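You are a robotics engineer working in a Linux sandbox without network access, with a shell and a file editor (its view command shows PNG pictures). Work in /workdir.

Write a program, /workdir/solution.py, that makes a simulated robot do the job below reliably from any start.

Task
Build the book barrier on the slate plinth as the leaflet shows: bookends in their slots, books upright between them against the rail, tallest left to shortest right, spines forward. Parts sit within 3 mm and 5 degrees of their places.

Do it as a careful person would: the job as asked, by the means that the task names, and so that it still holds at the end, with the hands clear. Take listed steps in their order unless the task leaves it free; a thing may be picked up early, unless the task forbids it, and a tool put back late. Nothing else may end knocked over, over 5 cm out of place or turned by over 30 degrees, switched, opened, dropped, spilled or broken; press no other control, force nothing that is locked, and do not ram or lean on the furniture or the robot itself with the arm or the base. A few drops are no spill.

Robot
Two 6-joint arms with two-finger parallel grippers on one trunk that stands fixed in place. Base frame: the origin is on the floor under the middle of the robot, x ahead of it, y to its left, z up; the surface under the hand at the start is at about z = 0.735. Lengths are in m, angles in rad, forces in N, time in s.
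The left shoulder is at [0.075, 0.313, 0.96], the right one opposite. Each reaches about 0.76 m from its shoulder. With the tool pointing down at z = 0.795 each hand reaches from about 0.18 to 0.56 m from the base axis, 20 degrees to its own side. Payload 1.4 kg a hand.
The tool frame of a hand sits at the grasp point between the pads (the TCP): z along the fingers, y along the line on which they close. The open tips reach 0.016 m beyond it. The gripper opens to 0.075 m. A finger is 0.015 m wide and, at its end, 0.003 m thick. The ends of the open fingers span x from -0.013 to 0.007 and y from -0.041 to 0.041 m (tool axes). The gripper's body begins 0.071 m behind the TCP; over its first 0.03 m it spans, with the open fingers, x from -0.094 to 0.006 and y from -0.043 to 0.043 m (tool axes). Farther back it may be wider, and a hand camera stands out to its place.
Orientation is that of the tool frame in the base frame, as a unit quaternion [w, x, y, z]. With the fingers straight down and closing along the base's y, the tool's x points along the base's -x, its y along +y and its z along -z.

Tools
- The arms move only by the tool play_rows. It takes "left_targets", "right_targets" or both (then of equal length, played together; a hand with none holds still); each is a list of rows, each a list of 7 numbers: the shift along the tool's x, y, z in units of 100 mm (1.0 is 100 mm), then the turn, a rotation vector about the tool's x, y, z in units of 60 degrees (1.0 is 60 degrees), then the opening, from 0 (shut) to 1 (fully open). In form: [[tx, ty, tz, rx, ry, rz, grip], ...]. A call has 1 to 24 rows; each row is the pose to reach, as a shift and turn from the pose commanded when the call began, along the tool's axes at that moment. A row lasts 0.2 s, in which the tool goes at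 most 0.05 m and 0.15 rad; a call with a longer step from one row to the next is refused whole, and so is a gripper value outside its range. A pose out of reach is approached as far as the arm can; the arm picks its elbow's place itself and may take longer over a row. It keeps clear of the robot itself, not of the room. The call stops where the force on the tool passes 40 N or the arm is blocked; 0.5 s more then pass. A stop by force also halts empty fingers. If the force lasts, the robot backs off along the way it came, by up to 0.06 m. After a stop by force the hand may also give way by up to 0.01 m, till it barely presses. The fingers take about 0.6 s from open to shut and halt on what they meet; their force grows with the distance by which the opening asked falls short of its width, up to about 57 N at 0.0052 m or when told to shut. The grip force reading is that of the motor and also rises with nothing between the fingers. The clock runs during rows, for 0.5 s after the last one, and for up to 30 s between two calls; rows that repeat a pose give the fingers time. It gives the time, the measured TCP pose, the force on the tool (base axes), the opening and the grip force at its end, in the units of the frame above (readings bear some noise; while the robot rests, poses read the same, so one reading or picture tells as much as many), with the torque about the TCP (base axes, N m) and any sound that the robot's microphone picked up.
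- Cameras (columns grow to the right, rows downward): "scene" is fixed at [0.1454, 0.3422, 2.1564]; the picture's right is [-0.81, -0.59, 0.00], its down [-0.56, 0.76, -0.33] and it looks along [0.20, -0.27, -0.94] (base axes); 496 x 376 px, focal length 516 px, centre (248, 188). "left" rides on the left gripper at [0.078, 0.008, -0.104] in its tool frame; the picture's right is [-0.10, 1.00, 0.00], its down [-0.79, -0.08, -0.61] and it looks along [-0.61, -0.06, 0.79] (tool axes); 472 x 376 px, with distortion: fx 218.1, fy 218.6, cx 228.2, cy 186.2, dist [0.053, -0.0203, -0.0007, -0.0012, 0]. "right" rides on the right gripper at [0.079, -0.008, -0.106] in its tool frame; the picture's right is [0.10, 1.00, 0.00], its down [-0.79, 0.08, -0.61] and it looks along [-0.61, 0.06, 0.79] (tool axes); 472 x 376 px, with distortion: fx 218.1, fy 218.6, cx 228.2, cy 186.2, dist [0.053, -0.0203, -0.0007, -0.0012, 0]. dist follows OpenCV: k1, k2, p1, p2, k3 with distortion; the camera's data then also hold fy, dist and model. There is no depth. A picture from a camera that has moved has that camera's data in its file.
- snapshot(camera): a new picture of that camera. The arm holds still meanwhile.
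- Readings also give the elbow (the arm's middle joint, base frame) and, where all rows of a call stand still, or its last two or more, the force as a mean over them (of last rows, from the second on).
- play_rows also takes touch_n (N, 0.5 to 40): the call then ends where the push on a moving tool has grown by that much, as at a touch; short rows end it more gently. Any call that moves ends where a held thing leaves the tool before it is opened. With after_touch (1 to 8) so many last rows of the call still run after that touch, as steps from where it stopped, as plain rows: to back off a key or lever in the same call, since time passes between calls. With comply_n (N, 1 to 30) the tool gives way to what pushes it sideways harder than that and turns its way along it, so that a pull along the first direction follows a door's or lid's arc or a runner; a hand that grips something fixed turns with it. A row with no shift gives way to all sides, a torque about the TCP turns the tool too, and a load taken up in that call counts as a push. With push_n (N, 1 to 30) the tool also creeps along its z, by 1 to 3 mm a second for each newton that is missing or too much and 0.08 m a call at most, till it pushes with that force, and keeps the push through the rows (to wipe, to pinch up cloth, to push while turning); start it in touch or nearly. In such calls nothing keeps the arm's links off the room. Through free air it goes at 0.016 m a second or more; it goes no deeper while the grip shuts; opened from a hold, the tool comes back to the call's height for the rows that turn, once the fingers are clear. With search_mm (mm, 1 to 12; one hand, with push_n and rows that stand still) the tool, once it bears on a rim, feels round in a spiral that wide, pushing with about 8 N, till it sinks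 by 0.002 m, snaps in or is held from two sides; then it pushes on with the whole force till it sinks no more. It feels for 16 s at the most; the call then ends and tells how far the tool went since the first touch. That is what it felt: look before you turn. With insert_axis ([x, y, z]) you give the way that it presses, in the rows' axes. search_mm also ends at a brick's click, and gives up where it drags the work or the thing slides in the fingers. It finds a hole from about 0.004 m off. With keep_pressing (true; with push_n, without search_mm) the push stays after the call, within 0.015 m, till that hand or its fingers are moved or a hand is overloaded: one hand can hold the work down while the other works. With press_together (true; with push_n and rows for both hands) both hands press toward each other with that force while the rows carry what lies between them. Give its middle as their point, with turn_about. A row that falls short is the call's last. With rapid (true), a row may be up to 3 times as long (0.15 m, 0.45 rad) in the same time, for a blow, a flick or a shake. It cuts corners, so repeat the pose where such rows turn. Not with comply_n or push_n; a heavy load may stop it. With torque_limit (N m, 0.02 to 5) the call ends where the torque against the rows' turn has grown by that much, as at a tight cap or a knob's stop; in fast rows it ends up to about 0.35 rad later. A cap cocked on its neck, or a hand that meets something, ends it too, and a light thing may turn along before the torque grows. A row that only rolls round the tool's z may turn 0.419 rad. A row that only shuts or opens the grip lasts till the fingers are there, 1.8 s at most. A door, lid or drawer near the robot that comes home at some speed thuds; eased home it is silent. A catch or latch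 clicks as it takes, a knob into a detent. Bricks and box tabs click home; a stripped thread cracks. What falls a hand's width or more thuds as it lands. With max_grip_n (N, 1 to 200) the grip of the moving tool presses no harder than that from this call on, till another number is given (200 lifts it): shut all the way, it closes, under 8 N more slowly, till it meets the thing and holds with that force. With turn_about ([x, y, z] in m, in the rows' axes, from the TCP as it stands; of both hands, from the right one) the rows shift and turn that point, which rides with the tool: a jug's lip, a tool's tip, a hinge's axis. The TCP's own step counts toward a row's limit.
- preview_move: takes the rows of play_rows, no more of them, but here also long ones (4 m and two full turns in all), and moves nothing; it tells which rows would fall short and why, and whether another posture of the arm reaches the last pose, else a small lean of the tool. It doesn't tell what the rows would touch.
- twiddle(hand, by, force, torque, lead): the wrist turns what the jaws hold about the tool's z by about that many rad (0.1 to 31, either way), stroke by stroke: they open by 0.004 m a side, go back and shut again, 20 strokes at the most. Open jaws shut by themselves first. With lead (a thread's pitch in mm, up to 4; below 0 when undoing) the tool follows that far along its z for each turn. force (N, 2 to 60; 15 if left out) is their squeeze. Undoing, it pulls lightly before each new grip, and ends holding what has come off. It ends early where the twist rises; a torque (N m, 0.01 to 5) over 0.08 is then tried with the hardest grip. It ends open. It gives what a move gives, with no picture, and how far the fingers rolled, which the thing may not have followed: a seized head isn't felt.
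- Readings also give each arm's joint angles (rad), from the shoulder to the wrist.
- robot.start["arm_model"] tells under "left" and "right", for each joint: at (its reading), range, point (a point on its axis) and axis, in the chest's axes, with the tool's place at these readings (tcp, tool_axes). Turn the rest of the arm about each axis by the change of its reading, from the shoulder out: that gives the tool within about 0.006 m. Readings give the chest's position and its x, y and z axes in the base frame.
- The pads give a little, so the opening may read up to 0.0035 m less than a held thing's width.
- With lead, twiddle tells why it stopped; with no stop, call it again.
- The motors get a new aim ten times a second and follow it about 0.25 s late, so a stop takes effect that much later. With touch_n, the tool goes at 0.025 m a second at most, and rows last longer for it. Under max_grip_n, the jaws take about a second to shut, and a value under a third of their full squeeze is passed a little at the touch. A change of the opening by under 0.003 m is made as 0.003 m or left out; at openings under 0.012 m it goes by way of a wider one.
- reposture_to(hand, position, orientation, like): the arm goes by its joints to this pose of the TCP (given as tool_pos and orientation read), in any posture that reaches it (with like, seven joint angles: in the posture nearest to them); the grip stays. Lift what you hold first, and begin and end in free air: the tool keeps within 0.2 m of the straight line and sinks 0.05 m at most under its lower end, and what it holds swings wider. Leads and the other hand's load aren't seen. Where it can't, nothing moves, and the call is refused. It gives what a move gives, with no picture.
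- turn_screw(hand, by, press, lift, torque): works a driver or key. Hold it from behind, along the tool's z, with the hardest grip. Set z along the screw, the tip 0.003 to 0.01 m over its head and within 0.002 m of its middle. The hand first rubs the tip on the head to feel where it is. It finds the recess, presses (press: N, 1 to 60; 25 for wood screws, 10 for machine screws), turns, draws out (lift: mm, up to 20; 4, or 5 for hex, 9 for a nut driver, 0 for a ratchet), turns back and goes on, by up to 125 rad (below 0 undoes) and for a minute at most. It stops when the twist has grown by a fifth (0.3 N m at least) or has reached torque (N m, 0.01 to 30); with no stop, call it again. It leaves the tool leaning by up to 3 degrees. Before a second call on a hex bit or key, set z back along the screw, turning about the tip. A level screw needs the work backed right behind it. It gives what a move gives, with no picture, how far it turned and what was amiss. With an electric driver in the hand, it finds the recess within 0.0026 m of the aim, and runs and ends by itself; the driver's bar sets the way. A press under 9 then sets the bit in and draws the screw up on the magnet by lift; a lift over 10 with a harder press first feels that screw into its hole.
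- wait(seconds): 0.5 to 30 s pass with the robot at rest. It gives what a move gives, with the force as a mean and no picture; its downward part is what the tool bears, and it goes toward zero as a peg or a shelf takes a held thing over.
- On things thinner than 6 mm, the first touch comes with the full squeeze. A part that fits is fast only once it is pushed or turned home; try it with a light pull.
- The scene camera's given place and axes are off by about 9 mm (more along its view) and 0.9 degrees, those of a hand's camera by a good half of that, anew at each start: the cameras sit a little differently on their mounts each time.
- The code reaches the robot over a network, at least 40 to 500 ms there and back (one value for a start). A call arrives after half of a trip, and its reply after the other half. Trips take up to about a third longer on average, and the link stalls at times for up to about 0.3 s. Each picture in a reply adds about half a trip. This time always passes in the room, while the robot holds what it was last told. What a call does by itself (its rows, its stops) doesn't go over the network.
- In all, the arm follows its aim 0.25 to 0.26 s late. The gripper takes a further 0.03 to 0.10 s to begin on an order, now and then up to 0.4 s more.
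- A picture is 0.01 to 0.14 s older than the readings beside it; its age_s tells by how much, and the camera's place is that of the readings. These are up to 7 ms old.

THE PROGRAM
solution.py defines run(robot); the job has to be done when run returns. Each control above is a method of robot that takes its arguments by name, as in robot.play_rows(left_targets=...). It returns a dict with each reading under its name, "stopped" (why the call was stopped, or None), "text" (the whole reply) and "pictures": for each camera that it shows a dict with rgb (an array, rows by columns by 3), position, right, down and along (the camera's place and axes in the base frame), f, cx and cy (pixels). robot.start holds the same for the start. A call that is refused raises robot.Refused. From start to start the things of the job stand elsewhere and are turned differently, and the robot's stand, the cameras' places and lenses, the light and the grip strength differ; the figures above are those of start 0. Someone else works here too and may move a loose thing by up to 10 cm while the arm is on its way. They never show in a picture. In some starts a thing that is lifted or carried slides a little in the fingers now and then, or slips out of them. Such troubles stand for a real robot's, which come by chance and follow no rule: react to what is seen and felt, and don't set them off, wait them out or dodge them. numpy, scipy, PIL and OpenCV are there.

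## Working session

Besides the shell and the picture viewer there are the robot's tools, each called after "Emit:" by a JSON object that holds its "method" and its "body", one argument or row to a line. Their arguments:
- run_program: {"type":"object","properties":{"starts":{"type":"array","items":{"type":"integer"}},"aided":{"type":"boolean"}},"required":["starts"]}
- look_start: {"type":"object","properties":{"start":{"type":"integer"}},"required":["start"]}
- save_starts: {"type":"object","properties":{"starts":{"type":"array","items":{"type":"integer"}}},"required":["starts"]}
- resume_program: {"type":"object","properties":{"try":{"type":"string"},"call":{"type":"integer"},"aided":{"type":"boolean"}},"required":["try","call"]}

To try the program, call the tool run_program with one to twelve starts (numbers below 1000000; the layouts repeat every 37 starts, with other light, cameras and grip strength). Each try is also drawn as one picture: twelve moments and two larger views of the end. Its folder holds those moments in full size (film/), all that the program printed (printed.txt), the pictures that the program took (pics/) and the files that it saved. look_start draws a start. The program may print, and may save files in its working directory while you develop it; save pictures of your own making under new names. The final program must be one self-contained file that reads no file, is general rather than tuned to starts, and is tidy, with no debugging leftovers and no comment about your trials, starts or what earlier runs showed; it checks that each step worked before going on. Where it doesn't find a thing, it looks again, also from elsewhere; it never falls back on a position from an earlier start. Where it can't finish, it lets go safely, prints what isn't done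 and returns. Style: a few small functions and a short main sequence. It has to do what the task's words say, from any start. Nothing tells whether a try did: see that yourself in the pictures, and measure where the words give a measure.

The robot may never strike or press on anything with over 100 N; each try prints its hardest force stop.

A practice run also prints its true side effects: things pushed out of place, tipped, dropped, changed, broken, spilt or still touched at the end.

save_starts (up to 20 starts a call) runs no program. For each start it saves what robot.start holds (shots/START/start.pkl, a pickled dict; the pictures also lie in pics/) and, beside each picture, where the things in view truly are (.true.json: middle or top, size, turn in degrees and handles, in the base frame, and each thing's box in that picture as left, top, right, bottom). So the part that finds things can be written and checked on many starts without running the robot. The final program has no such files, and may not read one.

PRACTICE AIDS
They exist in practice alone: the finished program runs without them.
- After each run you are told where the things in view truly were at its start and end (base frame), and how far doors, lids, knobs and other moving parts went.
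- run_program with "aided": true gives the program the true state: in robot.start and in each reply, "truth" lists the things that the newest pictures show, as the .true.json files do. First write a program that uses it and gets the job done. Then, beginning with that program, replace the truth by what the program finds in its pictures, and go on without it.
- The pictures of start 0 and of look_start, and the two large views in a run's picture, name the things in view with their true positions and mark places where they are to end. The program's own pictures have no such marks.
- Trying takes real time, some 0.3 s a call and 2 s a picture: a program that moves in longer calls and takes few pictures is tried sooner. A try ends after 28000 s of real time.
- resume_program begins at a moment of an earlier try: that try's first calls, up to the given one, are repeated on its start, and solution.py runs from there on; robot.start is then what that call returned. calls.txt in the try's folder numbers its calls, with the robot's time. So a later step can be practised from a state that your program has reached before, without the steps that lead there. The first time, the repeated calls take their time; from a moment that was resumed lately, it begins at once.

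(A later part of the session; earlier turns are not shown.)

```bash
cd /workdir; cat dev/task.py
```

```text
# ---------------------------------------------------------------- getting about

CELL, HEADROOM, TALLEST = 0.004, 0.025, 0.21
CAMERA = box((0.06, 0.096), (-0.024, 0.024), (-0.124, -0.086))
LOOKOUTS = (((0.34, 0.08, 1.02), 15, 0), ((0.40, 0.04, 1.0), 28, 25), ((0.30, 0.22, 1.0), 30, 0),
            ((0.32, 0.40, 1.03), 22, -15))  # the left hand's position, pitch and yaw
BY_CLARITY = ("yellow", "orange", "blue", "green", "pink", "brown", "black", "white", "left bookend", "right bookend")


def shifted(T, x=0.0, y=0.0, z=0.0):
    return frame((x, y, z)) @ T


def raised(T, z):
    return shifted(T, z=z - T[2, 3])


def cells(points):
    return tuple(np.moveaxis(((points[..., :2] + (0, 0.8)) / CELL).astype(int).clip(0, 399), -1, 0))


def skyline(world):
    """A map of how high things stand, widened by a margin; a missing part might stand anywhere."""
    heights = np.full((400, 400), BOARD_Z + TALLEST * bool(world.missing()))
    for part in world.known():
        if not part.holder:
            points = carry(part.pose(), part.edges[:, :3])
            np.maximum.at(heights, cells(points), points[:, 2])
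    return cv2.dilate(heights, np.ones((9, 9)))


def route(world, arm, goal):
    """The stops on the shortest way to a pose that leads the hand over all that stands between;
    a load is lifted straight up and carried level and low."""
    start, heights = arm.tool(), skyline(world)
    bulk = [((corners[:, None] + corners) / 2).reshape(-1, 3) for corners in (*arm.solids(), CAMERA)]
    bulk += [carry(inv(start) @ part.pose(), part.edges[::5, :3]) for part in world.known() if part.holder is arm]
    bulk = np.unique(np.vstack(bulk).round(3), axis=0)

    def level(A, B):
        points = np.linspace(carry(raised(A, 0), bulk), carry(raised(B, 0), bulk), int(gap(A, B) / 0.02) + 2)
        return (heights[cells(points)] - points[..., 2]).max() + HEADROOM

    middle, routes = start @ frame(*np.split(coords(inv(start) @ goal) / 2, 2)), []
    around = box(np.arange(-0.15, 0.16, 0.05), np.arange(-0.2, 0.21, 0.04), [0])
    for via in (start, goal, *[shifted(middle, *step) for step in around if middle[0, 3] + step[0] > 0.32]):
        first, second = max(level(start, via), start[2, 3]), max(level(via, goal), goal[2, 3])
        levels = (first, second) if arm.loads else (max(first, second),)
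        stops = [raised(start, first), *[raised(via, z) for z in levels], raised(goal, second)]
        points = np.array([start, *stops, goal])[:, :3, 3]
        above = points[1:, 2] + points[:-1, 2] - 2 * points[:, 2].min()
        routes.append((norm(np.diff(points, axis=0), axis=1) @ (1 + 5 * bool(arm.loads) * above), stops))
    for _, stops in sorted(routes, key=lambda way: way[0]):
        stops = [T for T, last in zip(stops, [start, *stops]) if min(gap(T, last), gap(T, goal)) > 5 * MM]
        if all(arm.solve(T)[1] for T in stops):
            return stops
    raise Trouble(f"the {arm.side} arm finds no free way")


def travel(world, arm, goal, opening=None, within=10 * MM):
    for stop in route(world, arm, goal):
        arm.go(stop, 10 * MM)
    arm.go(goal, within, opening)


def nearer_arm(world, part):
    return world.arms["left" if part.pose()[1, 3] > world.plinth.pose()[1, 3] else "right"]


def clear_hands(world):
    """Puts down whatever the hands hold and takes them out of the way."""
    for part in world.known():
        if part.holder:
            put_back(world, part.holder, part)
    for arm in world.arms.values():
        aside, arm.loads = hand((0.30, arm.sign * 0.38, 1.03), 40), []
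        if arm.opening == 0:
            arm.set_opening(0.045)
        if gap(arm.tool(), aside) > 0.08:
            if not arm.solve(raised(arm.tool(), 1.0))[1]:  # stretched too far to rise
                arm.move(shifted(arm.tool(), -0.05, 0, 0.02))
            travel(world, arm, aside, OPEN)


# ---------------------------------------------------------------- finding the parts

def measure(world, arm, part, spread, likeness):
    """Looks for a part that may be off by so much; less of it shows in the row than when it stands free."""
    in_row = (np.abs(offset(world, part)[:2]) < (40, 8)).all()
    world.doubt(part, spread)
    return world.look(arm, part, *((0.35, 0.02) if in_row else (0.55, likeness + 0.15 * (part.name not in BOOKS))))


def confirm(world, arm, part, spread):
    """Makes sure that a part right before the hand is still there."""
    measure(world, arm, part, spread, 0.07)
    if not part.sure:
        raise Trouble(f"the {part.name} is not where it was")


def viewpoint(part):
    """Where a hand sees a part best: a book from above its spine, a bookend from the side."""
    over = hand((-0.086, 0, 0.225), 30) if part.name in BOOKS else hand((-0.045, -0.05, 0.21), 45, 35)
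    return frame(part.pose()[:3, 3]) @ over


def inspect(world, part):
    """Looks at a part from close by, follows it up if it stands elsewhere, or else forgets its place."""
    arm = nearer_arm(world, part)
    for _ in range(3):
        with suppress(Trouble):
            travel(world, arm, viewpoint(part), OPEN)
        view = measure(world, arm, part, (10, 4, 0, 0, 0, 4), 0.25)
        part.known = part.sure
        if part.sure or not world.find([view], part):
            return
    part.known = False


def survey(world, shift):
    """Looks over the table with both hands and searches the pictures for the missing parts."""
    plinth, views = world.plinth, []
    for arm in world.arms.values():
        clear_hands(world)
        for (x, y, z), pitch, yaw in LOOKOUTS:
            travel(world, arm, hand((x + shift, arm.sign * (y + shift), z), pitch, arm.sign * yaw), OPEN)
            view = world.look(arm)
            if not plinth.known and world.find([view], plinth):
                plinth.known = plinth.sure = view.placed = world.fuse(view, [plinth], least=0.55)
            elif plinth.known and not view.placed:
                view.placed = world.reorient(view, plinth)
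            views.append(view)
    found = [part for part in map(world.parts.get, BY_CLARITY) if not part.known and world.find(views, part)]
    for part in sorted(found, key=lambda part: abs(abs(part.pose()[1, 3] - plinth.pose()[1, 3]) - 0.29)):
        if part.name in BOOKS and not part.sure:
            inspect(world, part)


def locate(world, part):
    """Makes sure of where a part stands; searches the table, anew from other places, for all that is missing."""
    for shift in (0, 0.02, -0.02, 0.04):
        if world.missing():
            survey(world, shift)
        if part.known:
            inspect(world, part)
        if not world.missing():
            return
    raise Trouble(f"cannot find the {', '.join(world.missing())}")


# ---------------------------------------------------------------- handling

def places():
    """Where the parts belong, in the plinth's frame and in the leaflet's order."""
    found, y = {"left bookend": frame((SLOT_X, SLOT_Y, PLINTH_TOP - SLOT_DEPTH))}, SLOT_Y - END_THICKNESS / 2
    slack = (2 * y - sum(book[0] for book in BOOKS.values())) / (len(BOOKS) + 1)
    for name, (thickness, _, _) in BOOKS.items():
        y -= slack + thickness
        found[name] = frame((RAIL_X - BOOK_DEPTH / 2, y + thickness / 2, PLINTH_TOP))
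    return found | {"right bookend": shifted(found["left bookend"], y=-2 * SLOT_Y)}


PLACES = places()


def offset(world, part):
    """How a part lies against its place, in mm and degrees."""
    return coords(inv(world.plinth.pose() @ PLACES[part.name]) @ part.pose()) / np.repeat([MM, DEG], 3)


def in_place(world, part):
    return part.known and (np.abs(offset(world, part)) < (3, 3, 3.5, 5, 5, 5)).all()


def standing(world, T):
    """The upright pose on the plinth or the board under this one."""
    on_plinth = (np.abs((inv(world.plinth.pose()) @ T)[:2, 3]) < (0.066, 0.146)).all()
    return frame((*T[:2, 3], BOARD_Z + PLINTH_TOP * on_plinth), (0, 0, np.arctan2(T[1, 0], T[0, 0])))


def weight(part):
    return 5600 * np.prod(part.size) if part.name in BOOKS else 5.4


def bear(arm, part, push=(0, 0, 0), at=(0, 0, 0)):
    """Lets the arm's commands allow for a held part's weight, and for a push that it is to give with a point of it."""
    middle = (0, 0, part.size[2] / 2) if part.name in BOOKS else (0.009, 0, 0.07)
    points = carry(inv(arm.tool()) @ part.pose(), np.array([middle, at]))
    arm.loads = list(zip(-np.array([(0, 0, weight(part)), push]), points))


def bringing(arm, part, T):
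    """The tool's pose that brings the held part to this pose."""
    return T @ inv(part.pose()) @ arm.tool()


def grips(arm, part):
    return abs(arm.read("grip_width") - part.size[1]) < 3.5 * MM


def pick_up(world, arm, part):
    """Shuts the hand on a part, which the pads centre but do not turn, and sees that it comes up."""
    arm.set_opening(0)
    if not grips(arm, part):
        raise Trouble(f"the hand did not close on the {part.name}")
    part.origin, part.imprint, inside = part.pose(), None, inv(arm.tool()) @ part.pose()
    world.put(part, inside @ frame((0, inv(inside)[1, 3], 0)), (0.7, 0.4, 0.5, 0.7, 0.3, 0.3), arm)
    part.imprint = Imprint(world.look(arm), part)
    bear(arm, part)
    arm.move(shifted(arm.tool(), z=0.016), pace=0.01)
    world.loosen(arm, 0.2 * DEG)
    world.look(arm)


def bring(world, arm, part, place):
    """Carries the held part to a pose over the plinth, and watches it in the fingers at each stop."""
    for _ in range(8):
        goal, grip = bringing(arm, part, world.plinth.pose() @ place), part.T
        for stop in (*route(world, arm, goal), goal):
            bear(arm, part)
            arm.go(stop, 8 * MM)
            world.look(arm)
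            if gap(part.T, grip) > 3 * MM:
                break
        else:
            return
    raise Trouble(f"the {part.name} keeps sliding")


def let_go(world, arm, part):
    """Opens the hand on a part that stands."""
    arm.loads, T = [], standing(world, part.pose())
    arm.set_opening(part.size[1] + 0.016)
    world.put(part, T, (2, 0.7, 0, 0, 0, 0.7))


def put_back(world, arm, part):
    """Lowers a part till it stands where it was taken from; a bookend far from its holder goes behind the plinth."""
    if grips(arm, part):
        goal = bringing(arm, part, part.origin)
        if norm((goal - arm.tool())[:2, 3]) > 0.025:
            if part.name not in BOOKS:
                goal = bringing(arm, part, world.plinth.pose() @ frame((0.135, 0.155 * arm.sign, 0)))
            bear(arm, part)
            travel(world, arm, shifted(goal, z=0.02))
        arm.loads, height = [], np.inf
        while arm.tool()[2, 3] < height - 2 * MM:
            height = arm.tool()[2, 3]
            arm.move(raised(goal, height - 0.01), pace=0.01)
        arm.move(arm.tool(), pace=0.01)
    let_go(world, arm, part)


# ---------------------------------------------------------------- books

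PITCH, GRIP_HEIGHT, FINGERTIP = 48, 0.108, 0.017  # at this pitch the tips lie so far ahead of the TCP
GRIPPABLE = 24  # mm that a book has to stick out of the row


def at_spine(book, depth, lift=0.0):
    """The tool's pose with the TCP so deep inside a book's spine."""
    return book.pose() @ hand((depth - BOOK_DEPTH / 2, 0, GRIP_HEIGHT + lift), PITCH)


def grip_book(world, arm, book):
    confirm(world, arm, book, (6, 3, 0, 0, 0, 0.3))
    arm.go(at_spine(book, 0.006), 2.5 * MM, book.size[1] + 0.016, pace=0.012)
    pick_up(world, arm, book)


def stick_out(arm, book):
    """How far to stand a held book out of the row: the fingers stay clear of its neighbour, with room for a push."""
    return max((inv(book.pose()) @ arm.tool())[0, 3] + BOOK_DEPTH / 2 + FINGERTIP + 0.005, 0.035)


def set_down(world, arm, book):
    """Stands the held book in its lane, in small hops until it is right."""
    correction = np.array([0, 1.5, 0, 0, 0, 0])
    for hop in range(9):
        out = stick_out(arm, book)
        target = shifted(PLACES[book.name], -out) @ frame(*np.split(correction * np.repeat([MM, DEG], 3), 2))
        goal = bringing(arm, book, world.plinth.pose() @ target)
        bear(arm, book)
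        arm.move(shifted(goal, 0, -0.006, 0.01))
        arm.move(goal, pace=0.005)
        arm.loads = []
        arm.move(shifted(goal, z=-0.002), pace=0.01)
        seen = world.look(arm).placed
        off = offset(world, book) + (out / MM, 0, 0, 0, 0, 0)
        if seen and (np.abs(off) < np.multiply((3, 0.7, 2.5, 1.2, 2.5, 1.2), 1 + 0.2 * hop)).all():
            break
        correction -= 0.65 * off.clip(-4, 4) * (1, 1, 0, 1, 0, 1)
    let_go(world, arm, book)
    arm.go(at_spine(book, -FINGERTIP - 0.008), 3 * MM, pace=0.015)
    world.look(arm, book)
    if not book.sure or abs(offset(world, book)[1]) > 3:
        raise Trouble(f"the {book.name} book does not stand in its lane")


def push(world, arm, book, to):
    """Pushes a standing book with two fingertips, which square it, to so many mm beyond its place, and looks at it."""
    place, touch = world.plinth.pose() @ PLACES[book.name], inv(book.pose()) @ at_spine(book, -FINGERTIP)
    x, y = offset(world, book)[:2] * MM
    arm.go(at_spine(book, -FINGERTIP - 0.005), 2 * MM, 0.012)
    arm.loads = [(np.array([-0.5 * weight(book), 0, 0]), np.array([-0.007, 0, 0.016]))]
    arm.move(shifted(place @ touch, to * MM, y), pace=0.005)
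    felt, arm.loads = coords(inv(place) @ arm.tool() @ inv(touch)), []
    world.put(book, place @ frame((min(max(felt[0], x), 0), y, 0), (0, 0, felt[5] * (to < 0))), (2, 1, 0, 0, 0, 0.2))
    arm.move(at_spine(book, -FINGERTIP - 0.012, 0.004), pace=0.015)
    world.look(arm, book, 0.35)
    if not book.sure:
        raise Trouble(f"the {book.name} book is not where it was pushed")


def line_up(world, arm, book):
    """Squares a book that sticks out of the row, which shows where it heads, and stands it anew until that is right."""
    for within in (0.9, 1.2, 1.5, 2):
        push(world, arm, book, offset(world, book)[0] + 6)
        ahead, aside, *_, turn = offset(world, book)
        if abs(aside + turn * DEG * 45) < within or ahead > -GRIPPABLE:
            return
        arm.set_opening(book.size[1] + 0.016)
        grip_book(world, arm, book)
        set_down(world, arm, book)


def place_book(world, book):
    arm, (ahead, aside, *_) = nearer_arm(world, book), offset(world, book)
    travel(world, arm, at_spine(book, -0.028, 0.012), book.size[1] + 0.016, 4 * MM)
    if ahead < -GRIPPABLE or abs(aside) > 8:
        grip_book(world, arm, book)
        bring(world, arm, book, shifted(PLACES[book.name], -0.035, -0.022, 0.026))
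        set_down(world, arm, book)
        line_up(world, arm, book)
    else:
        confirm(world, arm, book, (3, 1.5, 0, 0, 0, 0.3))
    push(world, arm, book, 4)
    if offset(world, book)[0] < -2:
        raise Trouble(f"the {book.name} book is not at the rail")
    at_rail = shifted(PLACES[book.name], y=offset(world, book)[1] * MM)
    world.put(book, world.plinth.pose() @ at_rail, (0.3, 0.5, 0, 0, 0, 0.2))
    book.sure = True


# ---------------------------------------------------------------- bookends

def grip_end(world, arm, end):
    travel(world, arm, end.pose() @ hand((-0.02, 0, END_HEIGHT + 0.005), 45), OPEN, 4 * MM)
    confirm(world, arm, end, (2, 3, 0, 0, 0, 1))
    arm.go(end.pose() @ hand((0.017, 0, END_HEIGHT - 0.009), 45), 2 * MM, 0.04, pace=0.012)
    pick_up(world, arm, end)


def tilted(sign, x, y, z, pitch=4, lean=8, yaw=0):
    """A bookend's pose, tipped back and outward, with its lowest corner so many mm back, outward and up
    from that corner of the slot's rim."""
    corner = frame((0.045, sign * END_THICKNESS / 2, 0))
    at = frame((SLOT_X + x * MM, sign * (SLOT_Y + y * MM), PLINTH_TOP + z * MM))
    return at @ corner @ frame(turn=DEG * np.array([-sign * lean, pitch, yaw])) @ inv(corner)


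def insert(world, arm, end):
    """Drops a corner of the held bookend into its slot, presses it into the slot's corner and sets it upright."""
    def press(pose, back=0.0, outward=0.0, down=2.0):
        bear(arm, end, (back, arm.sign * outward, -down), (0.045, arm.sign * END_THICKNESS / 2, 0))
        arm.move(bringing(arm, end, world.plinth.pose() @ tilted(arm.sign, *pose)), pace=0.005)

    foot = box((-0.045, 0.045), (-END_THICKNESS / 2, END_THICKNESS / 2), [0])
    beside = tilted(arm.sign, -8, 26, 26, 0, 0)
    if arm.side == "right":  # with the books gone, it can leave its holder lengthwise
        bring(world, arm, end, shifted(beside, y=min(offset(world, end)[1] + 26, 0) * MM))
    bring(world, arm, end, beside)
    for inward, outward in ((5, 1.5), (8, 2), (3, 2.5), (12, 2.5), (18, 2)):
        press((-8, 14, 18), down=0)
        world.look(arm)
        press((-8, 5, 6), down=0)
        press((-8, -inward, 4), down=0)
        press((-8, -inward, -1), down=1.5)
        press((-8, 0, -4, 4, 7), outward=outward)
        world.look(arm)
        press((0, 0, -5, 4, 3), back=2.5, outward=0.3)
        press((0, 0, -7, 2, 1), back=2)
        for yaw, back in ((0, 0), (1.5, 2), (-1.5, 2), (0, -1)):
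            press((0, 0, -8, 0, 0, yaw), back)
            world.look(arm)
            if carry(inv(world.plinth.pose()) @ end.pose(), foot)[:, 2].max() < PLINTH_TOP - 4 * MM:
                return
        bear(arm, end)
        arm.move(shifted(arm.tool(), z=0.018))
    raise Trouble(f"the {end.name} does not go into its slot")


def place_end(world, end):
    arm = world.arms[end.name.split()[0]]
    if not in_place(world, end):
        grip_end(world, arm, end)
        insert(world, arm, end)
        bear(arm, end)
        arm.move(arm.tool(), pace=0.005)
        arm.set_opening(END_THICKNESS + 0.016)
        arm.loads = []
        world.put(end, world.plinth.pose() @ PLACES[end.name], (0.4, 0.4, 0.4, 0.4, 0.4, 0.4))
        arm.move(shifted(arm.tool(), -0.03, 0, 0.04))
    travel(world, arm, viewpoint(end), OPEN)
    world.doubt(end, (0, 0, 3, 1, 1, 0))
    world.look(arm, end)
    if not (end.sure and in_place(world, end)):
        raise Trouble(f"the {end.name} is not seated")


# ---------------------------------------------------------------- the job

def install(world, part):
    """Gets a part into its place, starting over where a step fails."""
    for _ in range(6):
        try:
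            clear_hands(world)
            locate(world, part)
            (place_book if part.name in BOOKS else place_end)(world, part)
            part.fixed = True
            return
        except Trouble as trouble:
            print(f"Starting over with the {part.name}: {trouble}.")
    raise Trouble(f"the {part.name} could not be placed")


def review(world):
    """Measures the finished row once more from above, each half with the hand on its side."""
    for arm in world.arms.values():
        clear_hands(world)
        travel(world, arm, world.plinth.pose() @ hand((-0.086, arm.sign * 0.06, 0.25), 30), OPEN)
        half = [world.parts[name] for name, place in PLACES.items() if place[1, 3] * arm.sign > 0]
        for part in half:
            world.doubt(part, (1.5, 0.4, 0, 0, 0, 0))
        view = world.look(arm)
        for part in half:
            part.fixed = part.sure or world.fuse(view, [part], least=0.3) or part.match > 0.2


def run(robot):
    world = World(robot)
    try:
        for name in PLACES:
            install(world, world.parts[name])
        review(world)
    except (Trouble, robot.Refused) as trouble:
        print(f"Stopped: {trouble}.")
    with suppress(Trouble, robot.Refused):
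        clear_hands(world)
    undone = [name for name in PLACES if not (world.parts[name].fixed and in_place(world, world.parts[name]))]
    print(f"Not seen in place: {', '.join(undone)}." if undone else "The barrier stands; all parts are in place.")
```

```bash
cd /workdir; cat dev/core.py
```

```text
"""Builds the book barrier: the left bookend, the books from the tallest to the shortest, the right bookend.

The hand cameras match models of the parts to their pictures, which also corrects the arms' readings.
Books are stood on the plinth sticking out and then pushed to the rail; bookends go in corner first.
"""
from contextlib import suppress

import cv2
import numpy as np
from scipy.ndimage import gaussian_filter1d
from scipy.optimize import minimize
from scipy.spatial import ConvexHull
from scipy.spatial.transform import Rotation

MM, DEG = 0.001, np.pi / 180
UP, ROUND = (0, 0, 1), ((0, 1), (1, 3), (3, 2), (2, 0))
inv, norm = np.linalg.inv, np.linalg.norm

# The kit. Sizes are in m, colours are shares of the table's white.
BOARD_Z = 0.744
PLINTH_TOP, RAIL_X, SLOT_X, SLOT_Y, SLOT_DEPTH = 0.024, 0.056, -0.0048, 0.1194, 0.013
BOOK_DEPTH, END_THICKNESS, END_HEIGHT = 0.112, 0.018, 0.165
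SLOPE = (-0.045, 0, 0.03), (0.009, 0, END_HEIGHT)  # a bookend's sloping front
COVER, SPINE, SUNK = 0.002, 0.004, 0.003
BOOKS = {  # thickness, height, colour
    "black": (0.030, 0.186, (0.34, 0.33, 0.33)),
    "white": (0.026, 0.178, (1.10, 1.07, 1.03)),
    "green": (0.028, 0.170, (0.35, 0.53, 0.37)),
    "yellow": (0.024, 0.162, (1.00, 0.86, 0.30)),
    "blue": (0.027, 0.154, (0.40, 0.50, 0.70)),
    "pink": (0.024, 0.146, (0.98, 0.67, 0.74)),
    "brown": (0.026, 0.138, (0.68, 0.48, 0.36)),
    "orange": (0.025, 0.130, (1.05, 0.51, 0.31)),
}
PAGES, GRANITE = (0.97, 0.90, 0.78), (0.78, 0.71, 0.57)
SLATE, WOOD = (0.36, 0.36, 0.375), (0.48, 0.34, 0.19)

# The outline of the open left gripper as its camera sees it: both ends of each line, in mm, tool axes.
FINGER_LINES = MM * np.array([
    (6, 41, 11.3, 6, 45.4, -13), (6, 47.5, -17.4, 6, 60.5, -48.4), (2, 62.7, -68.3, -35, 63, -68.1),
    (-10.2, 37.6, 10.2, -22.9, 37.9, -3.3), (-28.4, 38.3, -9.6, -46, 39.5, -29.1),
    (6, -41, 11.3, 6, -45.4, -13), (6, -47.6, -17.5, 6, -61.6, -50.9), (2, -62.5, -61.2, -35, -62.2, -61.3),
    (-10.2, -37.6, 10.2, -22.9, -37.9, -3.3), (-28.4, -38.3, -9.6, -50.2, -39.8, -33.8),
    (6, 5.5, -62.9, 6, 26.5, -62.9), (-1.3, -18, -69.6, -1.3, 1.4, -69.6)]).reshape(-1, 2, 3)
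FINGER = MM * np.array([(x, y, z) for z, far, thick in ((16, -7, 3), (-52, -67, 25), (-68, -78, 25))
                        for x in (6, far) for y in (0, thick)])
OPEN = 0.075
STIFFNESS = np.array([80, 80, 80, 80, 10, 10, 10])  # of the joints, in N m per rad
PLAY = 0.25 * DEG  # how much of a joint's error changes with the posture


class Trouble(Exception):
    """A step did not work."""


# ---------------------------------------------------------------- geometry

def frame(shift=(0, 0, 0), turn=(0, 0, 0)):
    T = np.eye(4)
    T[:3, :3], T[:3, 3] = cv2.Rodrigues(np.array(turn, float))[0], shift
    return T


def coords(T):
    """The shift and the rotation vector of a frame."""
    return np.r_[T[:3, 3], Rotation.from_matrix(T[:3, :3]).as_rotvec()]


def gap(T, other):
    """How far two poses lie apart, a degree counting as a millimetre."""
    return norm(coords(inv(T) @ other) * np.repeat([1, MM / DEG], 3))


def hand(position, pitch, yaw=0):
    """A tool pose: fingers down and closing along y, then pitched forward and turned left by so many degrees."""
    return frame(position, (0, 0, yaw * DEG)) @ frame(turn=(0, np.pi - pitch * DEG, 0))


def carry(T, points):
    return points @ T[:3, :3].T + T[:3, 3]


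def twists(T):
    """The twists (v, w) of shifts along and turns about the axes of a frame, one to a column."""
    return np.block([[T[:3, :3], np.cross(T[:3, 3], T[:3, :3].T).T], [np.zeros((3, 3)), T[:3, :3]]])


def box(xs, ys, zs):
    return np.array([(x, y, z) for x in xs for y in ys for z in zs], float)


def edge(a, b, faces=(UP, UP), facing=(1, 2)):
    """Points along an edge, each with its direction, the normals of the two faces that meet there,
    and the least and the most of these that may face the camera for the edge to show."""
    a, b = np.array(a), np.array(b)
    points = np.linspace(a, b, max(2, int(norm(b - a) / (2 * MM))) + 2)[1:-1]
    return np.c_[points, np.tile(np.r_[(b - a) / norm(b - a), *faces, facing], (len(points), 1))]


def hull_edges(corners):
    hull = ConvexHull(corners)
    normals = hull.equations[:, :3]
    return [edge(*corners[np.intersect1d(hull.simplices[i], hull.simplices[j])], normals[[i, j]])
            for i, near in enumerate(hull.neighbors) for j in near if j > i and normals[i] @ normals[j] < 0.999]


def book_edges(thickness, height):
    """A hardback's edges; on its top, the borders between the cover and the sunken pages show best."""
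    x, y, low, back = BOOK_DEPTH / 2, thickness / 2, height - SUNK, (-1, 0, 0)
    inner, spine = y - COVER, SPINE - x
    edges = [edge((-x, -y, 0), (-x, y, 0), (back, back)), edge((-x, -y, height), (-x, y, height), (back, UP), (1, 1)),
             edge((spine, -inner, height), (spine, inner, height), (back, UP), (2, 2)),
             edge((x - SUNK, -inner, low), (x - SUNK, inner, low))]
    mark = box([-x], (-0.32 * y, 0.32 * y), (0.024 * height, 0.057 * height))  # the publisher's, on the spine
    edges += [edge(mark[i], mark[j], (back, back)) for i, j in ROUND]
    for k in (1, -1):
        out = (0, k, 0)
        edges += [edge((end * x, k * y, 0), (end * x, k * y, height), (out, (end, 0, 0))) for end in (1, -1)]
        edges += [edge((-x, k * y, 0), (x, k * y, 0), (out, out)),
                  edge((-x, k * y, height), (x, k * y, height), (out, UP), (1, 1)),
                  edge((spine, k * inner, height), (x, k * inner, height), (out, UP), (2, 2)),
                  edge((spine, -k * inner, low), (x - SUNK, -k * inner, low), (out, UP), (2, 2))]
    return edges


class Part:
    """A rigid thing made of coloured convex solids, with the edges and surface spots that it is known by."""

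    def __init__(self, name, solids, edges, size=None):
        self.name, self.size = name, size
        self.T, self.state = np.eye(4), np.zeros(6)  # its pose, and the filter's correction to it
        self.holder, self.imprint, self.origin = None, None, None
        self.known, self.sure, self.fixed = False, False, size is None
        self.shown, self.fit, self.match = 0, 0.0, 0.0  # edge points in the last picture, and how well it agreed
        self.edges, self.edge_ids = np.vstack(edges), np.repeat(range(len(edges)), [len(e) for e in edges])
        self.hulls, spots, rng = [], [], np.random.default_rng(0)
        for corners, colour in solids:
            hull = ConvexHull(corners)
            self.hulls.append(np.unique(hull.equations.round(7), axis=0))
            for (a, b, c), normal in zip(corners[hull.simplices], hull.equations[:, :3]):
                paint = PAGES if name in BOOKS and max(normal[0], normal[2]) > 0.5 else colour
                area = norm(np.cross(b - a, c - a)) * (0.35 if paint is PAGES else 1)
                if abs(normal[1]) > 0.5:  # sides lie in shade and are often hidden
                    paint, area = np.multiply(paint, 0.6), area * (0.03 if name in BOOKS else 0.5)
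                spots += [np.r_[w @ [a, b, c], normal * area, paint] for w in rng.dirichlet((1, 1, 1), 16)]
        self.spots = rng.permutation([spot for spot in spots if spot[3] < 1e-9 and spot[5] > -1e-9])

    def pose(self):
        return (self.holder.tool() if self.holder else np.eye(4)) @ self.T @ frame(*np.split(self.state, 2))

    def hides(self, eye, points):
        back = inv(self.pose())
        eye = carry(back, eye)
        rays = carry(back, points) - eye
        reach, hidden = 1 - 3 * MM / norm(rays, axis=1), np.zeros(len(points), bool)
        for planes in self.hulls:
            rate = rays @ planes[:, :3].T + 1e-12
            meet = -(planes[:, :3] @ eye + planes[:, 3] + 0.2 * MM) / rate
            hidden |= np.where(rate < 0, meet, 0).max(1).clip(0) < np.minimum(np.where(rate > 0, meet, 9).min(1), reach)
        return hidden


def make_kit():
    slab = box((-0.066, 0.066), (-0.146, 0.146), (0, PLINTH_TOP))
    rail = box((RAIL_X - MM, 0.066), (-0.1452, 0.1452), (PLINTH_TOP - 0.0005, 0.0517))
    edges = [e for e in hull_edges(slab) + hull_edges(rail) if e[0, 2] > PLINTH_TOP - 0.0001]
    for k in (1, -1):
        rim = box((-0.0455, 0.0455), (-0.0095, 0.0095), [0]) + (SLOT_X, k * SLOT_Y, PLINTH_TOP)
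        edges += [edge(rim[i], rim[j]) for i, j in ROUND]
    kit = [Part("plinth", [(slab, SLATE), (rail, WOOD)], edges)]
    for name, (thickness, height, colour) in BOOKS.items():
        size = (BOOK_DEPTH, thickness, height)
        kit.append(Part(name, [(box((-0.5, 0.5), (-0.5, 0.5), (0, 1)) * size, colour)], book_edges(*size[1:]), size))
    outline = ((-0.045, 0, 0), (0.045, 0, 0), (0.045, 0, END_HEIGHT), *SLOPE)
    wedge = np.array([(x, y * END_THICKNESS, z) for x, _, z in outline for y in (-0.5, 0.5)])
    for name in ("left bookend", "right bookend"):
        kit.append(Part(name, [(wedge, GRANITE)], hull_edges(wedge), (0.09, END_THICKNESS, END_HEIGHT)))
    return {part.name: part for part in kit}


# ---------------------------------------------------------------- the arms

class Arm:
    """One arm. Poses given to it are true ones; it allows for the errors of its joint readings."""

    def __init__(self, robot, side):
        self.robot, self.side, self.sign, self.reply = robot, side, 1 if side == "left" else -1, robot.start
        model, chest = robot.start["arm_model"][side], np.array(robot.start["chest position"])
        self.at, self.axes, self.points = np.array(model["at"]), np.array(model["axis"]), model["point"] + chest
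        self.ranges = np.array(model["range"])
        self.home = frame(model["tcp"] + chest, Rotation.from_matrix(np.transpose(model["tool_axes"])).as_rotvec())
        self.mount = inv(self.read_pose()) @ camera_frame(robot.start["pictures"][side])
        self.state = np.zeros(26)  # joint offsets, joint play, the shoulder's shift and turn, the camera's
        self.opening, self.white, self.seen_at = OPEN, None, self.joints()
        self.aim, self.loads = self.read_pose(), []  # the commanded pose; forces and the tool's points where they act
        self.outline = Part("fingers", [], [edge(a, b, facing=(0, 2)) for a, b in FINGER_LINES * (1, self.sign, 1)])
        self.outline.holder = self

    def read(self, what):
        return np.array(self.reply[f"{self.side}_{what}"])

    def joints(self):
        return self.read("joint angles")

    def read_pose(self):
        return frame(self.read("tool_pos"), Rotation.from_quat(np.roll(self.read("orientation"), -1)).as_rotvec())

    def chain(self, joints):
        """The tool frame at these joint angles, and the twists of the joints."""
        T, columns = np.eye(4), []
        for axis, point, angle in zip(self.axes, self.points, joints - self.at):
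            columns.append(np.r_[np.cross(carry(T, point), T[:3, :3] @ axis), T[:3, :3] @ axis])
            T = T @ frame(point) @ frame(turn=axis * angle) @ frame(-point)
        return T @ self.home, np.transpose(columns)

    def true_chain(self, joints):
        T, J = self.chain(joints + self.state[:7] + self.state[7:14])
        return frame(self.state[14:17], self.state[17:20]) @ T, J

    def error(self, joints):
        """What takes the tool from where it is read to where it is, at these joint readings."""
        return self.true_chain(joints)[0] @ inv(self.chain(joints)[0])

    def tool(self):
        return self.error(self.joints()) @ self.read_pose()

    def solve(self, goal):
        """The joint readings at which the tool truly has this pose, and whether the arm gets there with ease."""
        joints = self.joints()
        for _ in range(30):
            T, J = self.true_chain(joints)
            J = np.vstack([J[:3] + np.cross(J[3:].T, T[:3, 3]).T, 0.3 * J[3:]])
            miss = np.r_[goal[:3, 3] - T[:3, 3], 0.3 * coords(goal @ inv(T))[3:]]
            joints = joints + np.linalg.solve(J.T @ J + 1e-4 * np.eye(7), J.T @ miss).clip(-0.3, 0.3)
            if norm(miss) < MM:
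                break
        room = np.minimum(joints - self.ranges[:, 0], self.ranges[:, 1] - joints)[self.axes.any(1)]
        return joints, norm(miss) < MM and room.min() > 0.1 and joints[3] > 0.4

    def aim_for(self, goal):
        """The pose to command for the tool to come to this true pose, with the soft joints giving way to its loads."""
        joints = self.solve(goal)[0]
        T, J = self.chain(joints)
        torques = sum(J.T @ np.r_[force, np.cross(carry(T, point), force)] for force, point in self.loads)
        return self.chain(joints - torques / STIFFNESS)[0] @ inv(T) @ inv(self.error(joints)) @ goal

    def play(self, aim, opening=None, pace=0.04):
        """Commands a straight move, at most so far in each row, and gently with a load."""
        self.opening = self.opening if opening is None else opening
        way, pace = coords(inv(self.aim) @ aim), min(pace, 0.014) if self.loads else pace
        count = int(np.clip(np.ceil(max(norm(way[:3]) / pace, norm(way[3:]) / 0.13)), 1, 23))
        rows = [[*(10 * step[:3]).tolist(), *(step[3:] / (60 * DEG)).tolist(), min(1.0, float(self.opening / OPEN))]
                for step in np.linspace(0 * way, way, count + 1)[1:]]
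        self.reply = self.robot.play_rows(**{f"{self.side}_targets": rows + rows[-1:]})
        if self.reply["stopped"]:
            self.aim = self.read_pose()
            raise Trouble(self.reply["stopped"])
        self.aim = self.aim_for(self.tool()) if "out of reach" in self.reply["text"] else aim
        if gap(self.aim, aim) > 15 * MM:
            raise Trouble(f"the {self.side} arm cannot reach")

    def move(self, goal, opening=None, pace=0.04):
        self.play(self.aim_for(goal), opening, pace)

    def nudge(self, goal):
        """Shifts the command by most of what the tool lacks to this true pose."""
        self.play(self.aim @ frame(*np.split(0.8 * coords(inv(self.tool()) @ goal), 2)))

    def go(self, goal, within=4 * MM, opening=None, pace=0.04):
        """Moves through free air, and on as long as friction in the joints leaves the tool off the goal."""
        self.move(goal, opening, pace)
        for most in (0.04, 0.03, 0.02, 0.012):
            if gap(self.tool(), goal) > most:
                raise Trouble(f"the {self.side} arm is held back")
            if gap(self.tool(), goal) > within:
                self.nudge(goal)

    def set_opening(self, opening):
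        self.play(self.aim, opening)

    def solids(self):
        """The hand's solids in the tool frame."""
        half = self.read("grip_width") / 2
        fingers = [(FINGER + (0, half, 0)) * (1, sign, 1) for sign in (1, -1)]
        return fingers + [box((-0.094, 0.006), (-0.044, 0.044), (-0.1, -0.062))]


# ---------------------------------------------------------------- seeing

def camera_frame(picture):
    axes = np.transpose([picture["right"], picture["down"], picture["along"]])
    return frame(picture["position"], Rotation.from_matrix(axes).as_rotvec())
< truncated lines 293-395 >
...1.5, 3):
            at = ((pixels + side * tangents)[:, None] + steps * normals[:, None]).astype(np.float32)
            profile += cv2.remap(self.image, at, None, cv2.INTER_LINEAR, borderMode=cv2.BORDER_REPLICATE) / 5
        return norm(profile[:, 4:] - profile[:, :-4], axis=2)

    def nearest_edges(self, pixels, normals, reach):
        """How far along each normal the picture's edge lies, and how well it shows."""
        strength = self.contrast(pixels, normals, reach + 0.5)
        before, here, after = strength[:, :-2], strength[:, 1:-1], strength[:, 2:]
        steps = np.arange(-reach, reach + 0.1, 0.5)
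        merit = (here > before) * (here >= after) * np.sqrt(here) * np.exp(-0.8 * (steps / reach) ** 2)
        best = np.arange(len(pixels)), merit.argmax(1)
        finer = 0.25 * (before - after)[best] / np.minimum((before - 2 * here + after)[best], -1e-6)
        return steps[best[1]] + finer.clip(-0.25, 0.25), ((here[best] - 0.03) / 0.06).clip(0, 1) * (merit[best] > 0)


class Imprint:
    """The pattern on the front of a part as the hand that has just gripped it sees it; it tells how the part slides."""

    def __init__(self, view, part):
        foot, top = ((-BOOK_DEPTH / 2, 0, 0), (-BOOK_DEPTH / 2, 0, part.size[2])) if part.name in BOOKS else SLOPE
        front = np.linspace(foot, top, 160)[6:-12, None] + np.linspace(-0.3, 0.3, 7)[:, None] * (0, part.size[1], 0)
        self.points = front[view.shows(view.project(carry(part.pose(), front)))]
        self.pattern = view.pattern(carry(part.pose(), self.points)[None])[0]

    def find(self, view, part):
        """How well the pattern is found again, and the part's new pose in the hand if it has slid."""
        inside = inv(view.arm.tool()) @ part.pose()
        pivot = frame(turn=coords(inside)[3:])

        def poses(slides):
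            return np.array([pivot @ frame((x * MM, 0, z * MM), (0, turn * DEG, 0)) @ pivot.T @ inside
                             for x, z, turn in slides])

        def merit(slides):
            T = view.arm.tool() @ poses(slides)
            found = view.pattern(self.points @ T[:, :3, :3].transpose(0, 2, 1) + T[:, None, :3, 3]) @ self.pattern
            return found - np.square(slides) @ (2e-3, 1e-4, 2e-4)

        def refine(slide):
            simplex = slide + np.vstack([np.zeros(3), 0.5 * np.eye(3)])
            return minimize(lambda s: -merit([s])[0], slide, method="Nelder-Mead",
                            options={"initial_simplex": simplex, "xatol": 0.03})

        best = refine(np.zeros(3))
        if best.fun > -0.75:
            grid = box(np.arange(-4, 5, 2), np.arange(-24, 4, 0.8), np.arange(-8, 17, 1))
            merits = np.concatenate([merit(some) for some in np.array_split(grid, 20)])
            best = min([best, *map(refine, grid[np.argsort(-merits)[:4]])], key=lambda result: result.fun)
        return -best.fun, poses([best.x])[0] if -best.fun > merit([np.zeros(3)])[0] + 0.06 else None


def search(views, part, others):
    """Standing poses around the plinth at which the part's colours stand out in the pictures, the best first."""
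    def match(poses, spots=part.spots, in_front=()):
        matches, shares = np.transpose([view.likeness(spots, poses, in_front) for view in views], (1, 0, 2))
        return (matches * shares).sum(0) / (shares.sum(0) + 0.2 * len(views) ** 0.5)

    def standing_out(poses, *args):
        beside = [match(poses @ frame((0, k * max(0.04, np.ptp(part.edges[:, 1])), 0)), *args) for k in (1, -1)]
        return match(poses, *args) - 0.8 * np.minimum(*beside)

    step, rng, found = 0.01 if part.size else 0.02, np.random.default_rng(0), []
    grid = box(np.arange(0.33, 0.76, step), np.arange(-0.6, 0.6, step), [BOARD_Z])
    for other in others:
        local = carry(inv(other.pose()), grid)[:, :2]
        free = (np.abs(local) > np.ptp(other.edges[:, :2], axis=0) / 2 + (0.04, 0.008)).any(1)
        if other.name == "plinth" and part.name in BOOKS:
            on_top = (np.abs(local) < (0.06, 0.1)).all(1)
            grid[on_top, 2] += PLINTH_TOP
            free = (free | on_top) & (local[:, 0] < 0.18)
        elif other.name == "plinth":
            free &= (local[:, 0] < 0.25) & ((local[:, 1] > 0) == (part.name == "left bookend"))
        grid = grid[free]
    poses = np.tile(np.eye(4), (len(grid), 1, 1))
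    poses[:, :3, 3] = grid
    merits = standing_out(poses, part.spots[:48])
    for _ in range(3):
        best = np.r_[grid[merits.argmax()], 0, 0, 0]
        merits[(np.abs(grid - best[:3]) < (6.1 * step, 2.1 * step, 1)).all(1)] = -1
        for size in (1, 0.6, 0.3):
            tries = best + rng.normal(size=(60, 6)) * size * (2 * step, 0.6 * step, 0, 0, 0, 10 * DEG)
            rated = match(np.array([frame(t[:3], t[3:]) for t in tries])) - 0.4 * tries[:, 5] ** 2
            best = tries[np.argsort(-rated)[:4]].mean(0)
        pose = frame(best[:3], best[3:])
        found.append((standing_out(pose[None], part.spots, others)[0], pose))
    return sorted(found, key=lambda result: -result[0])


class World:
    """Where the parts and the arms truly are: one Kalman filter, fed with the edges in the hands' pictures."""

    def __init__(self, robot):
        self.robot, self.parts = robot, make_kit()
        self.plinth = self.parts["plinth"]
        self.arms = {side: Arm(robot, side) for side in ("left", "right")}
        things = [*self.arms.values(), *self.parts.values()]
        self.x, first = np.zeros(sum(len(thing.state) for thing in things)), 0
        self.P = np.zeros((len(self.x), len(self.x)))
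        for thing in things:
            last = first + len(thing.state)
            thing.index, thing.state, first = np.arange(first, last), self.x[first:last], last
        for arm in self.arms.values():
            spread = np.r_[DEG * np.repeat([1, 2.3], [4, 3]), [PLAY] * 7, MM * np.array([7, 7, 4]),
                           DEG * np.array([0.3, 0.6, 0.5]), [5 * MM] * 3, [0.5 * DEG] * 3]
            self.P[arm.index, arm.index] = spread ** 2

    def known(self):
        return [part for part in self.parts.values() if part.known]

    def missing(self):
        return [name for name, part in self.parts.items() if not part.known]

    def put(self, part, T, spread, holder=None):
        """Starts the estimate of a part afresh, measured from the plinth or from the hand that holds it."""
        shared = self.P[self.plinth.index]
        self.P = self.P - shared.T @ inv(shared[:, self.plinth.index] + 1e-12 * np.eye(6)) @ shared
        part.T, part.holder, part.known, part.state[:] = T, holder, True, 0
        self.P[part.index], self.P[:, part.index] = 0, 0
        self.doubt(part, spread)

    def doubt(self, part, spread):
        """Notes that a part may have moved by so many mm along and degrees about its axes."""
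        self.P[part.index, part.index] += np.square(np.multiply(spread, [MM] * 3 + [DEG] * 3))
        part.sure = False

    def loosen(self, arm, extra=0.0):
        """Forgets the joints' play as far as the arm has moved since it was last seen."""
        moved, play = np.abs(arm.joints() - arm.seen_at), arm.index[7:14]
        kept = np.exp(-2 * moved.max() - np.minimum(30 * moved, 0.1))
        arm.seen_at = arm.joints()
        self.x[play] *= kept
        self.P[play] *= kept[:, None]
        self.P[:, play] *= kept
        self.P[play, play] += (1 - kept ** 2) * PLAY ** 2 + extra ** 2

    def lever(self, part, view):
        """How each state twists the part against the camera."""
        A = np.zeros((6, len(self.x)))
        for arm, sign in ((view.arm, -1), (part.holder, 1)):
            if arm:
                J = arm.true_chain(arm.joints())[1]
                A[:, arm.index[:20]] += sign * np.c_[J, J, np.eye(6)]
        A[:, view.arm.index[20:]] -= twists(view.T)
        if part.known:
            A[:, part.index] += twists(part.pose())
        return A

    def outlines(self, view, parts):
        """The visible edge points of these parts: pixels, normals, how the states move them, weights,
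        how far off they may be, and owners."""
        view.update()
        others, found = self.known(), []
        for owner, part in enumerate(parts):
            pixels, normals, pull, ids = view.edges(part, others)
            weight = 1 / (1 + np.bincount(ids)[ids] / 12)
            blur = np.hypot(1, 0.5 * MM * norm(pull[:, :3], axis=1) * bool(part.hulls))
            found.append((pixels, normals, pull @ self.lever(part, view), weight, blur, np.full(len(ids), owner)))
        return [np.concatenate(column) for column in zip(*found)]

    def align(self, view, parts):
        """Finds the likeliest overlay of these parts on the picture by a random search within the doubt."""
        pixels, normals, J, weight, _, _ = self.outlines(view, parts)
        if len(pixels) < 8:
            return 0
        sizes, ways = np.linalg.eigh(self.P)
        root, rng = ways * np.sqrt(sizes.clip(0)), np.random.default_rng(0)
        _, gains, ways = np.linalg.svd(J @ root / np.sqrt(len(J)), full_matrices=False)
        if gains[0] < 0.6:
            return 0
        basis = root @ ways[:np.clip((gains > 0.3).sum(), 2, 8)].T
        moves, reach = J @ basis, int(min(3.5 * norm(gains) + 3, 40))
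        strength = ((view.contrast(pixels, normals, reach) - 0.025) / 0.1).clip(0, 1) ** 0.7
        strength = (strength - 0.7 * gaussian_filter1d(strength, 10)) * weight[:, None]
        results = []
        for _ in range(4):
            mean, spread = np.zeros(basis.shape[1]), 1.5 * np.eye(basis.shape[1])
            for _ in range(8):
                blur = np.clip(0.5 * np.sqrt(np.mean(np.sum(moves @ spread * moves, 1))), 1.2, 4)
                tries = rng.multivariate_normal(mean, spread, 500)
                at = (2 * (tries @ moves.T + reach)).round().astype(int).clip(0, 4 * reach)
                merit = gaussian_filter1d(strength, blur)[np.arange(len(J)), at].sum(1) - 0.15 * (tries ** 2).sum(1)
                best = tries[np.argsort(-merit)[:25]]
                mean, spread = best.mean(0), 1.3 * np.cov(best.T)
            results.append((merit.max(), mean))
        self.x += basis @ max(results, key=lambda result: result[0])[1]
        return gains[0]

    def settle(self, view, parts, lead=0.0):
        """Overlays these parts on the picture and rates each. Returns the fit of all, and the states and
        covariance that it implies; the filter itself stays as it was."""
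        prior, P, good = self.x.copy(), self.P, np.zeros(1)
        self.x += lead
        if self.align(view, parts) > 4:
            self.align(view, parts)
        for reach in (3, 2, 1.5):
            pixels, normals, J, weight, blur, owners = self.outlines(view, parts)
            if len(pixels) < 8:
                P, good, owners = self.P, np.zeros(1), np.full(1, -1)
                break
            misses, trust = view.nearest_edges(pixels, normals, reach)
            left, drift = misses, self.x - prior
            for _ in range(3):
                weights = weight * trust / (1 + (left / (0.35 * reach * blur)) ** 2) ** 2 / (0.4 * blur) ** 2
                P = np.linalg.solve(np.eye(len(P)) + self.P @ (J.T * weights) @ J, self.P)
                step = P @ (J.T @ (weights * (misses + J @ drift))) - drift
                left = misses - J @ step
            self.x += step
            good = trust * np.exp(-(left / (0.8 * blur)) ** 2)
        view.update()
        for owner, part in enumerate(parts):
            part.shown = (owners == owner).sum()
            part.fit = good[owners == owner].sum() / max(part.shown, 1)
            if part.known:
                others = [other for other in self.known() if other is not part]
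                part.match = view.likeness(part.spots, part.pose()[None], others)[0][0]
        x, self.x[:] = self.x.copy(), prior
        return good.mean(), x, (P + P.T) / 2

    def fuse(self, view, parts, lead=0.0, least=0.42, likeness=0.0):
        """Takes in what the picture says of these parts, if their edges and colours fit it."""
        fit, x, P = self.settle(view, parts, lead)
        if fits := fit >= least and parts[0].match >= likeness:
            self.x[:], self.P = x, P
        view.update()
        return fits

    def reorient(self, view, part):
        """Takes in a picture in which a known part shows far from where the arm's readings put it."""
        A = inv(twists(part.pose())) @ self.lever(part, view)
        gain = self.P @ A.T @ inv(A @ self.P @ A.T + np.diag(np.repeat([8 * MM, 3 * DEG], 3) ** 2))
        return any(self.fuse(view, [part], gain @ coords(inv(part.pose()) @ pose), 0.55)
                   for _, pose in search([view], part, []))

    def find(self, views, part):
        """Searches the pictures for a part whose place is not known."""
        merit, pose = search(views, part, self.known())[0]
        if merit > 0.15:
            self.put(part, pose, (10, 4, 0, 0, 0, 5) if part.size else (15, 15, 0, 0, 0, 4))
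        return part.known

    def snapshot(self, arm):
        for each in self.arms.values():
            self.loosen(each)
        view = View(arm, self.robot.snapshot(camera=arm.side)["pictures"][arm.side], self.arms.values())
        if arm.read("grip_width") > OPEN - 0.3 * MM:
            self.fuse(view, [arm.outline], least=0.6)
            view.cover(self.arms.values())
        return view

    def follow(self, view, part):
        """Takes in how a held part has slid in the fingers."""
        found, inside = part.imprint.find(view, part)
        if found < 0.4:
            raise Trouble(f"the {part.name} has slipped in the fingers")
        if inside is not None:
            self.put(part, inside, (0.7, 0.3, 0.5, 0.3, 0.5, 0.3), part.holder)

    def look(self, arm, target=None, least=0.42, likeness=0.0):
        """Takes a picture with this hand and brings all that shows well in it, and the target, up to date."""
        view = self.snapshot(arm)
        for part in self.known():
            if part.holder is arm:
                if part.imprint:
                    self.follow(view, part)
                self.fuse(view, [part])
            elif not part.fixed:
                self.P[part.index, part.index] += np.square((0.1 * MM, 0.1 * MM, 0, 0, 0, 0.1 * DEG))
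        landmarks = [part for part in self.known() if part.sure]
        view.placed = bool(landmarks) and self.fuse(view, landmarks)
        for part in landmarks:
            if view.placed and not part.fixed and part.shown >= 50 and part.fit + part.match < 0.45:
                part.known = part.sure = False
        for part in sorted(self.known(), key=lambda part: part is not target):
            if part is target:
                part.sure = part.sure or self.fuse(view, [part], 0.0, least, likeness)
            elif view.placed and not (part.sure or part.holder) and len(view.edges(part, self.known())[0]) >= 70:
                part.sure = self.fuse(view, [part], least=0.55, likeness=0.3)
        return view
```

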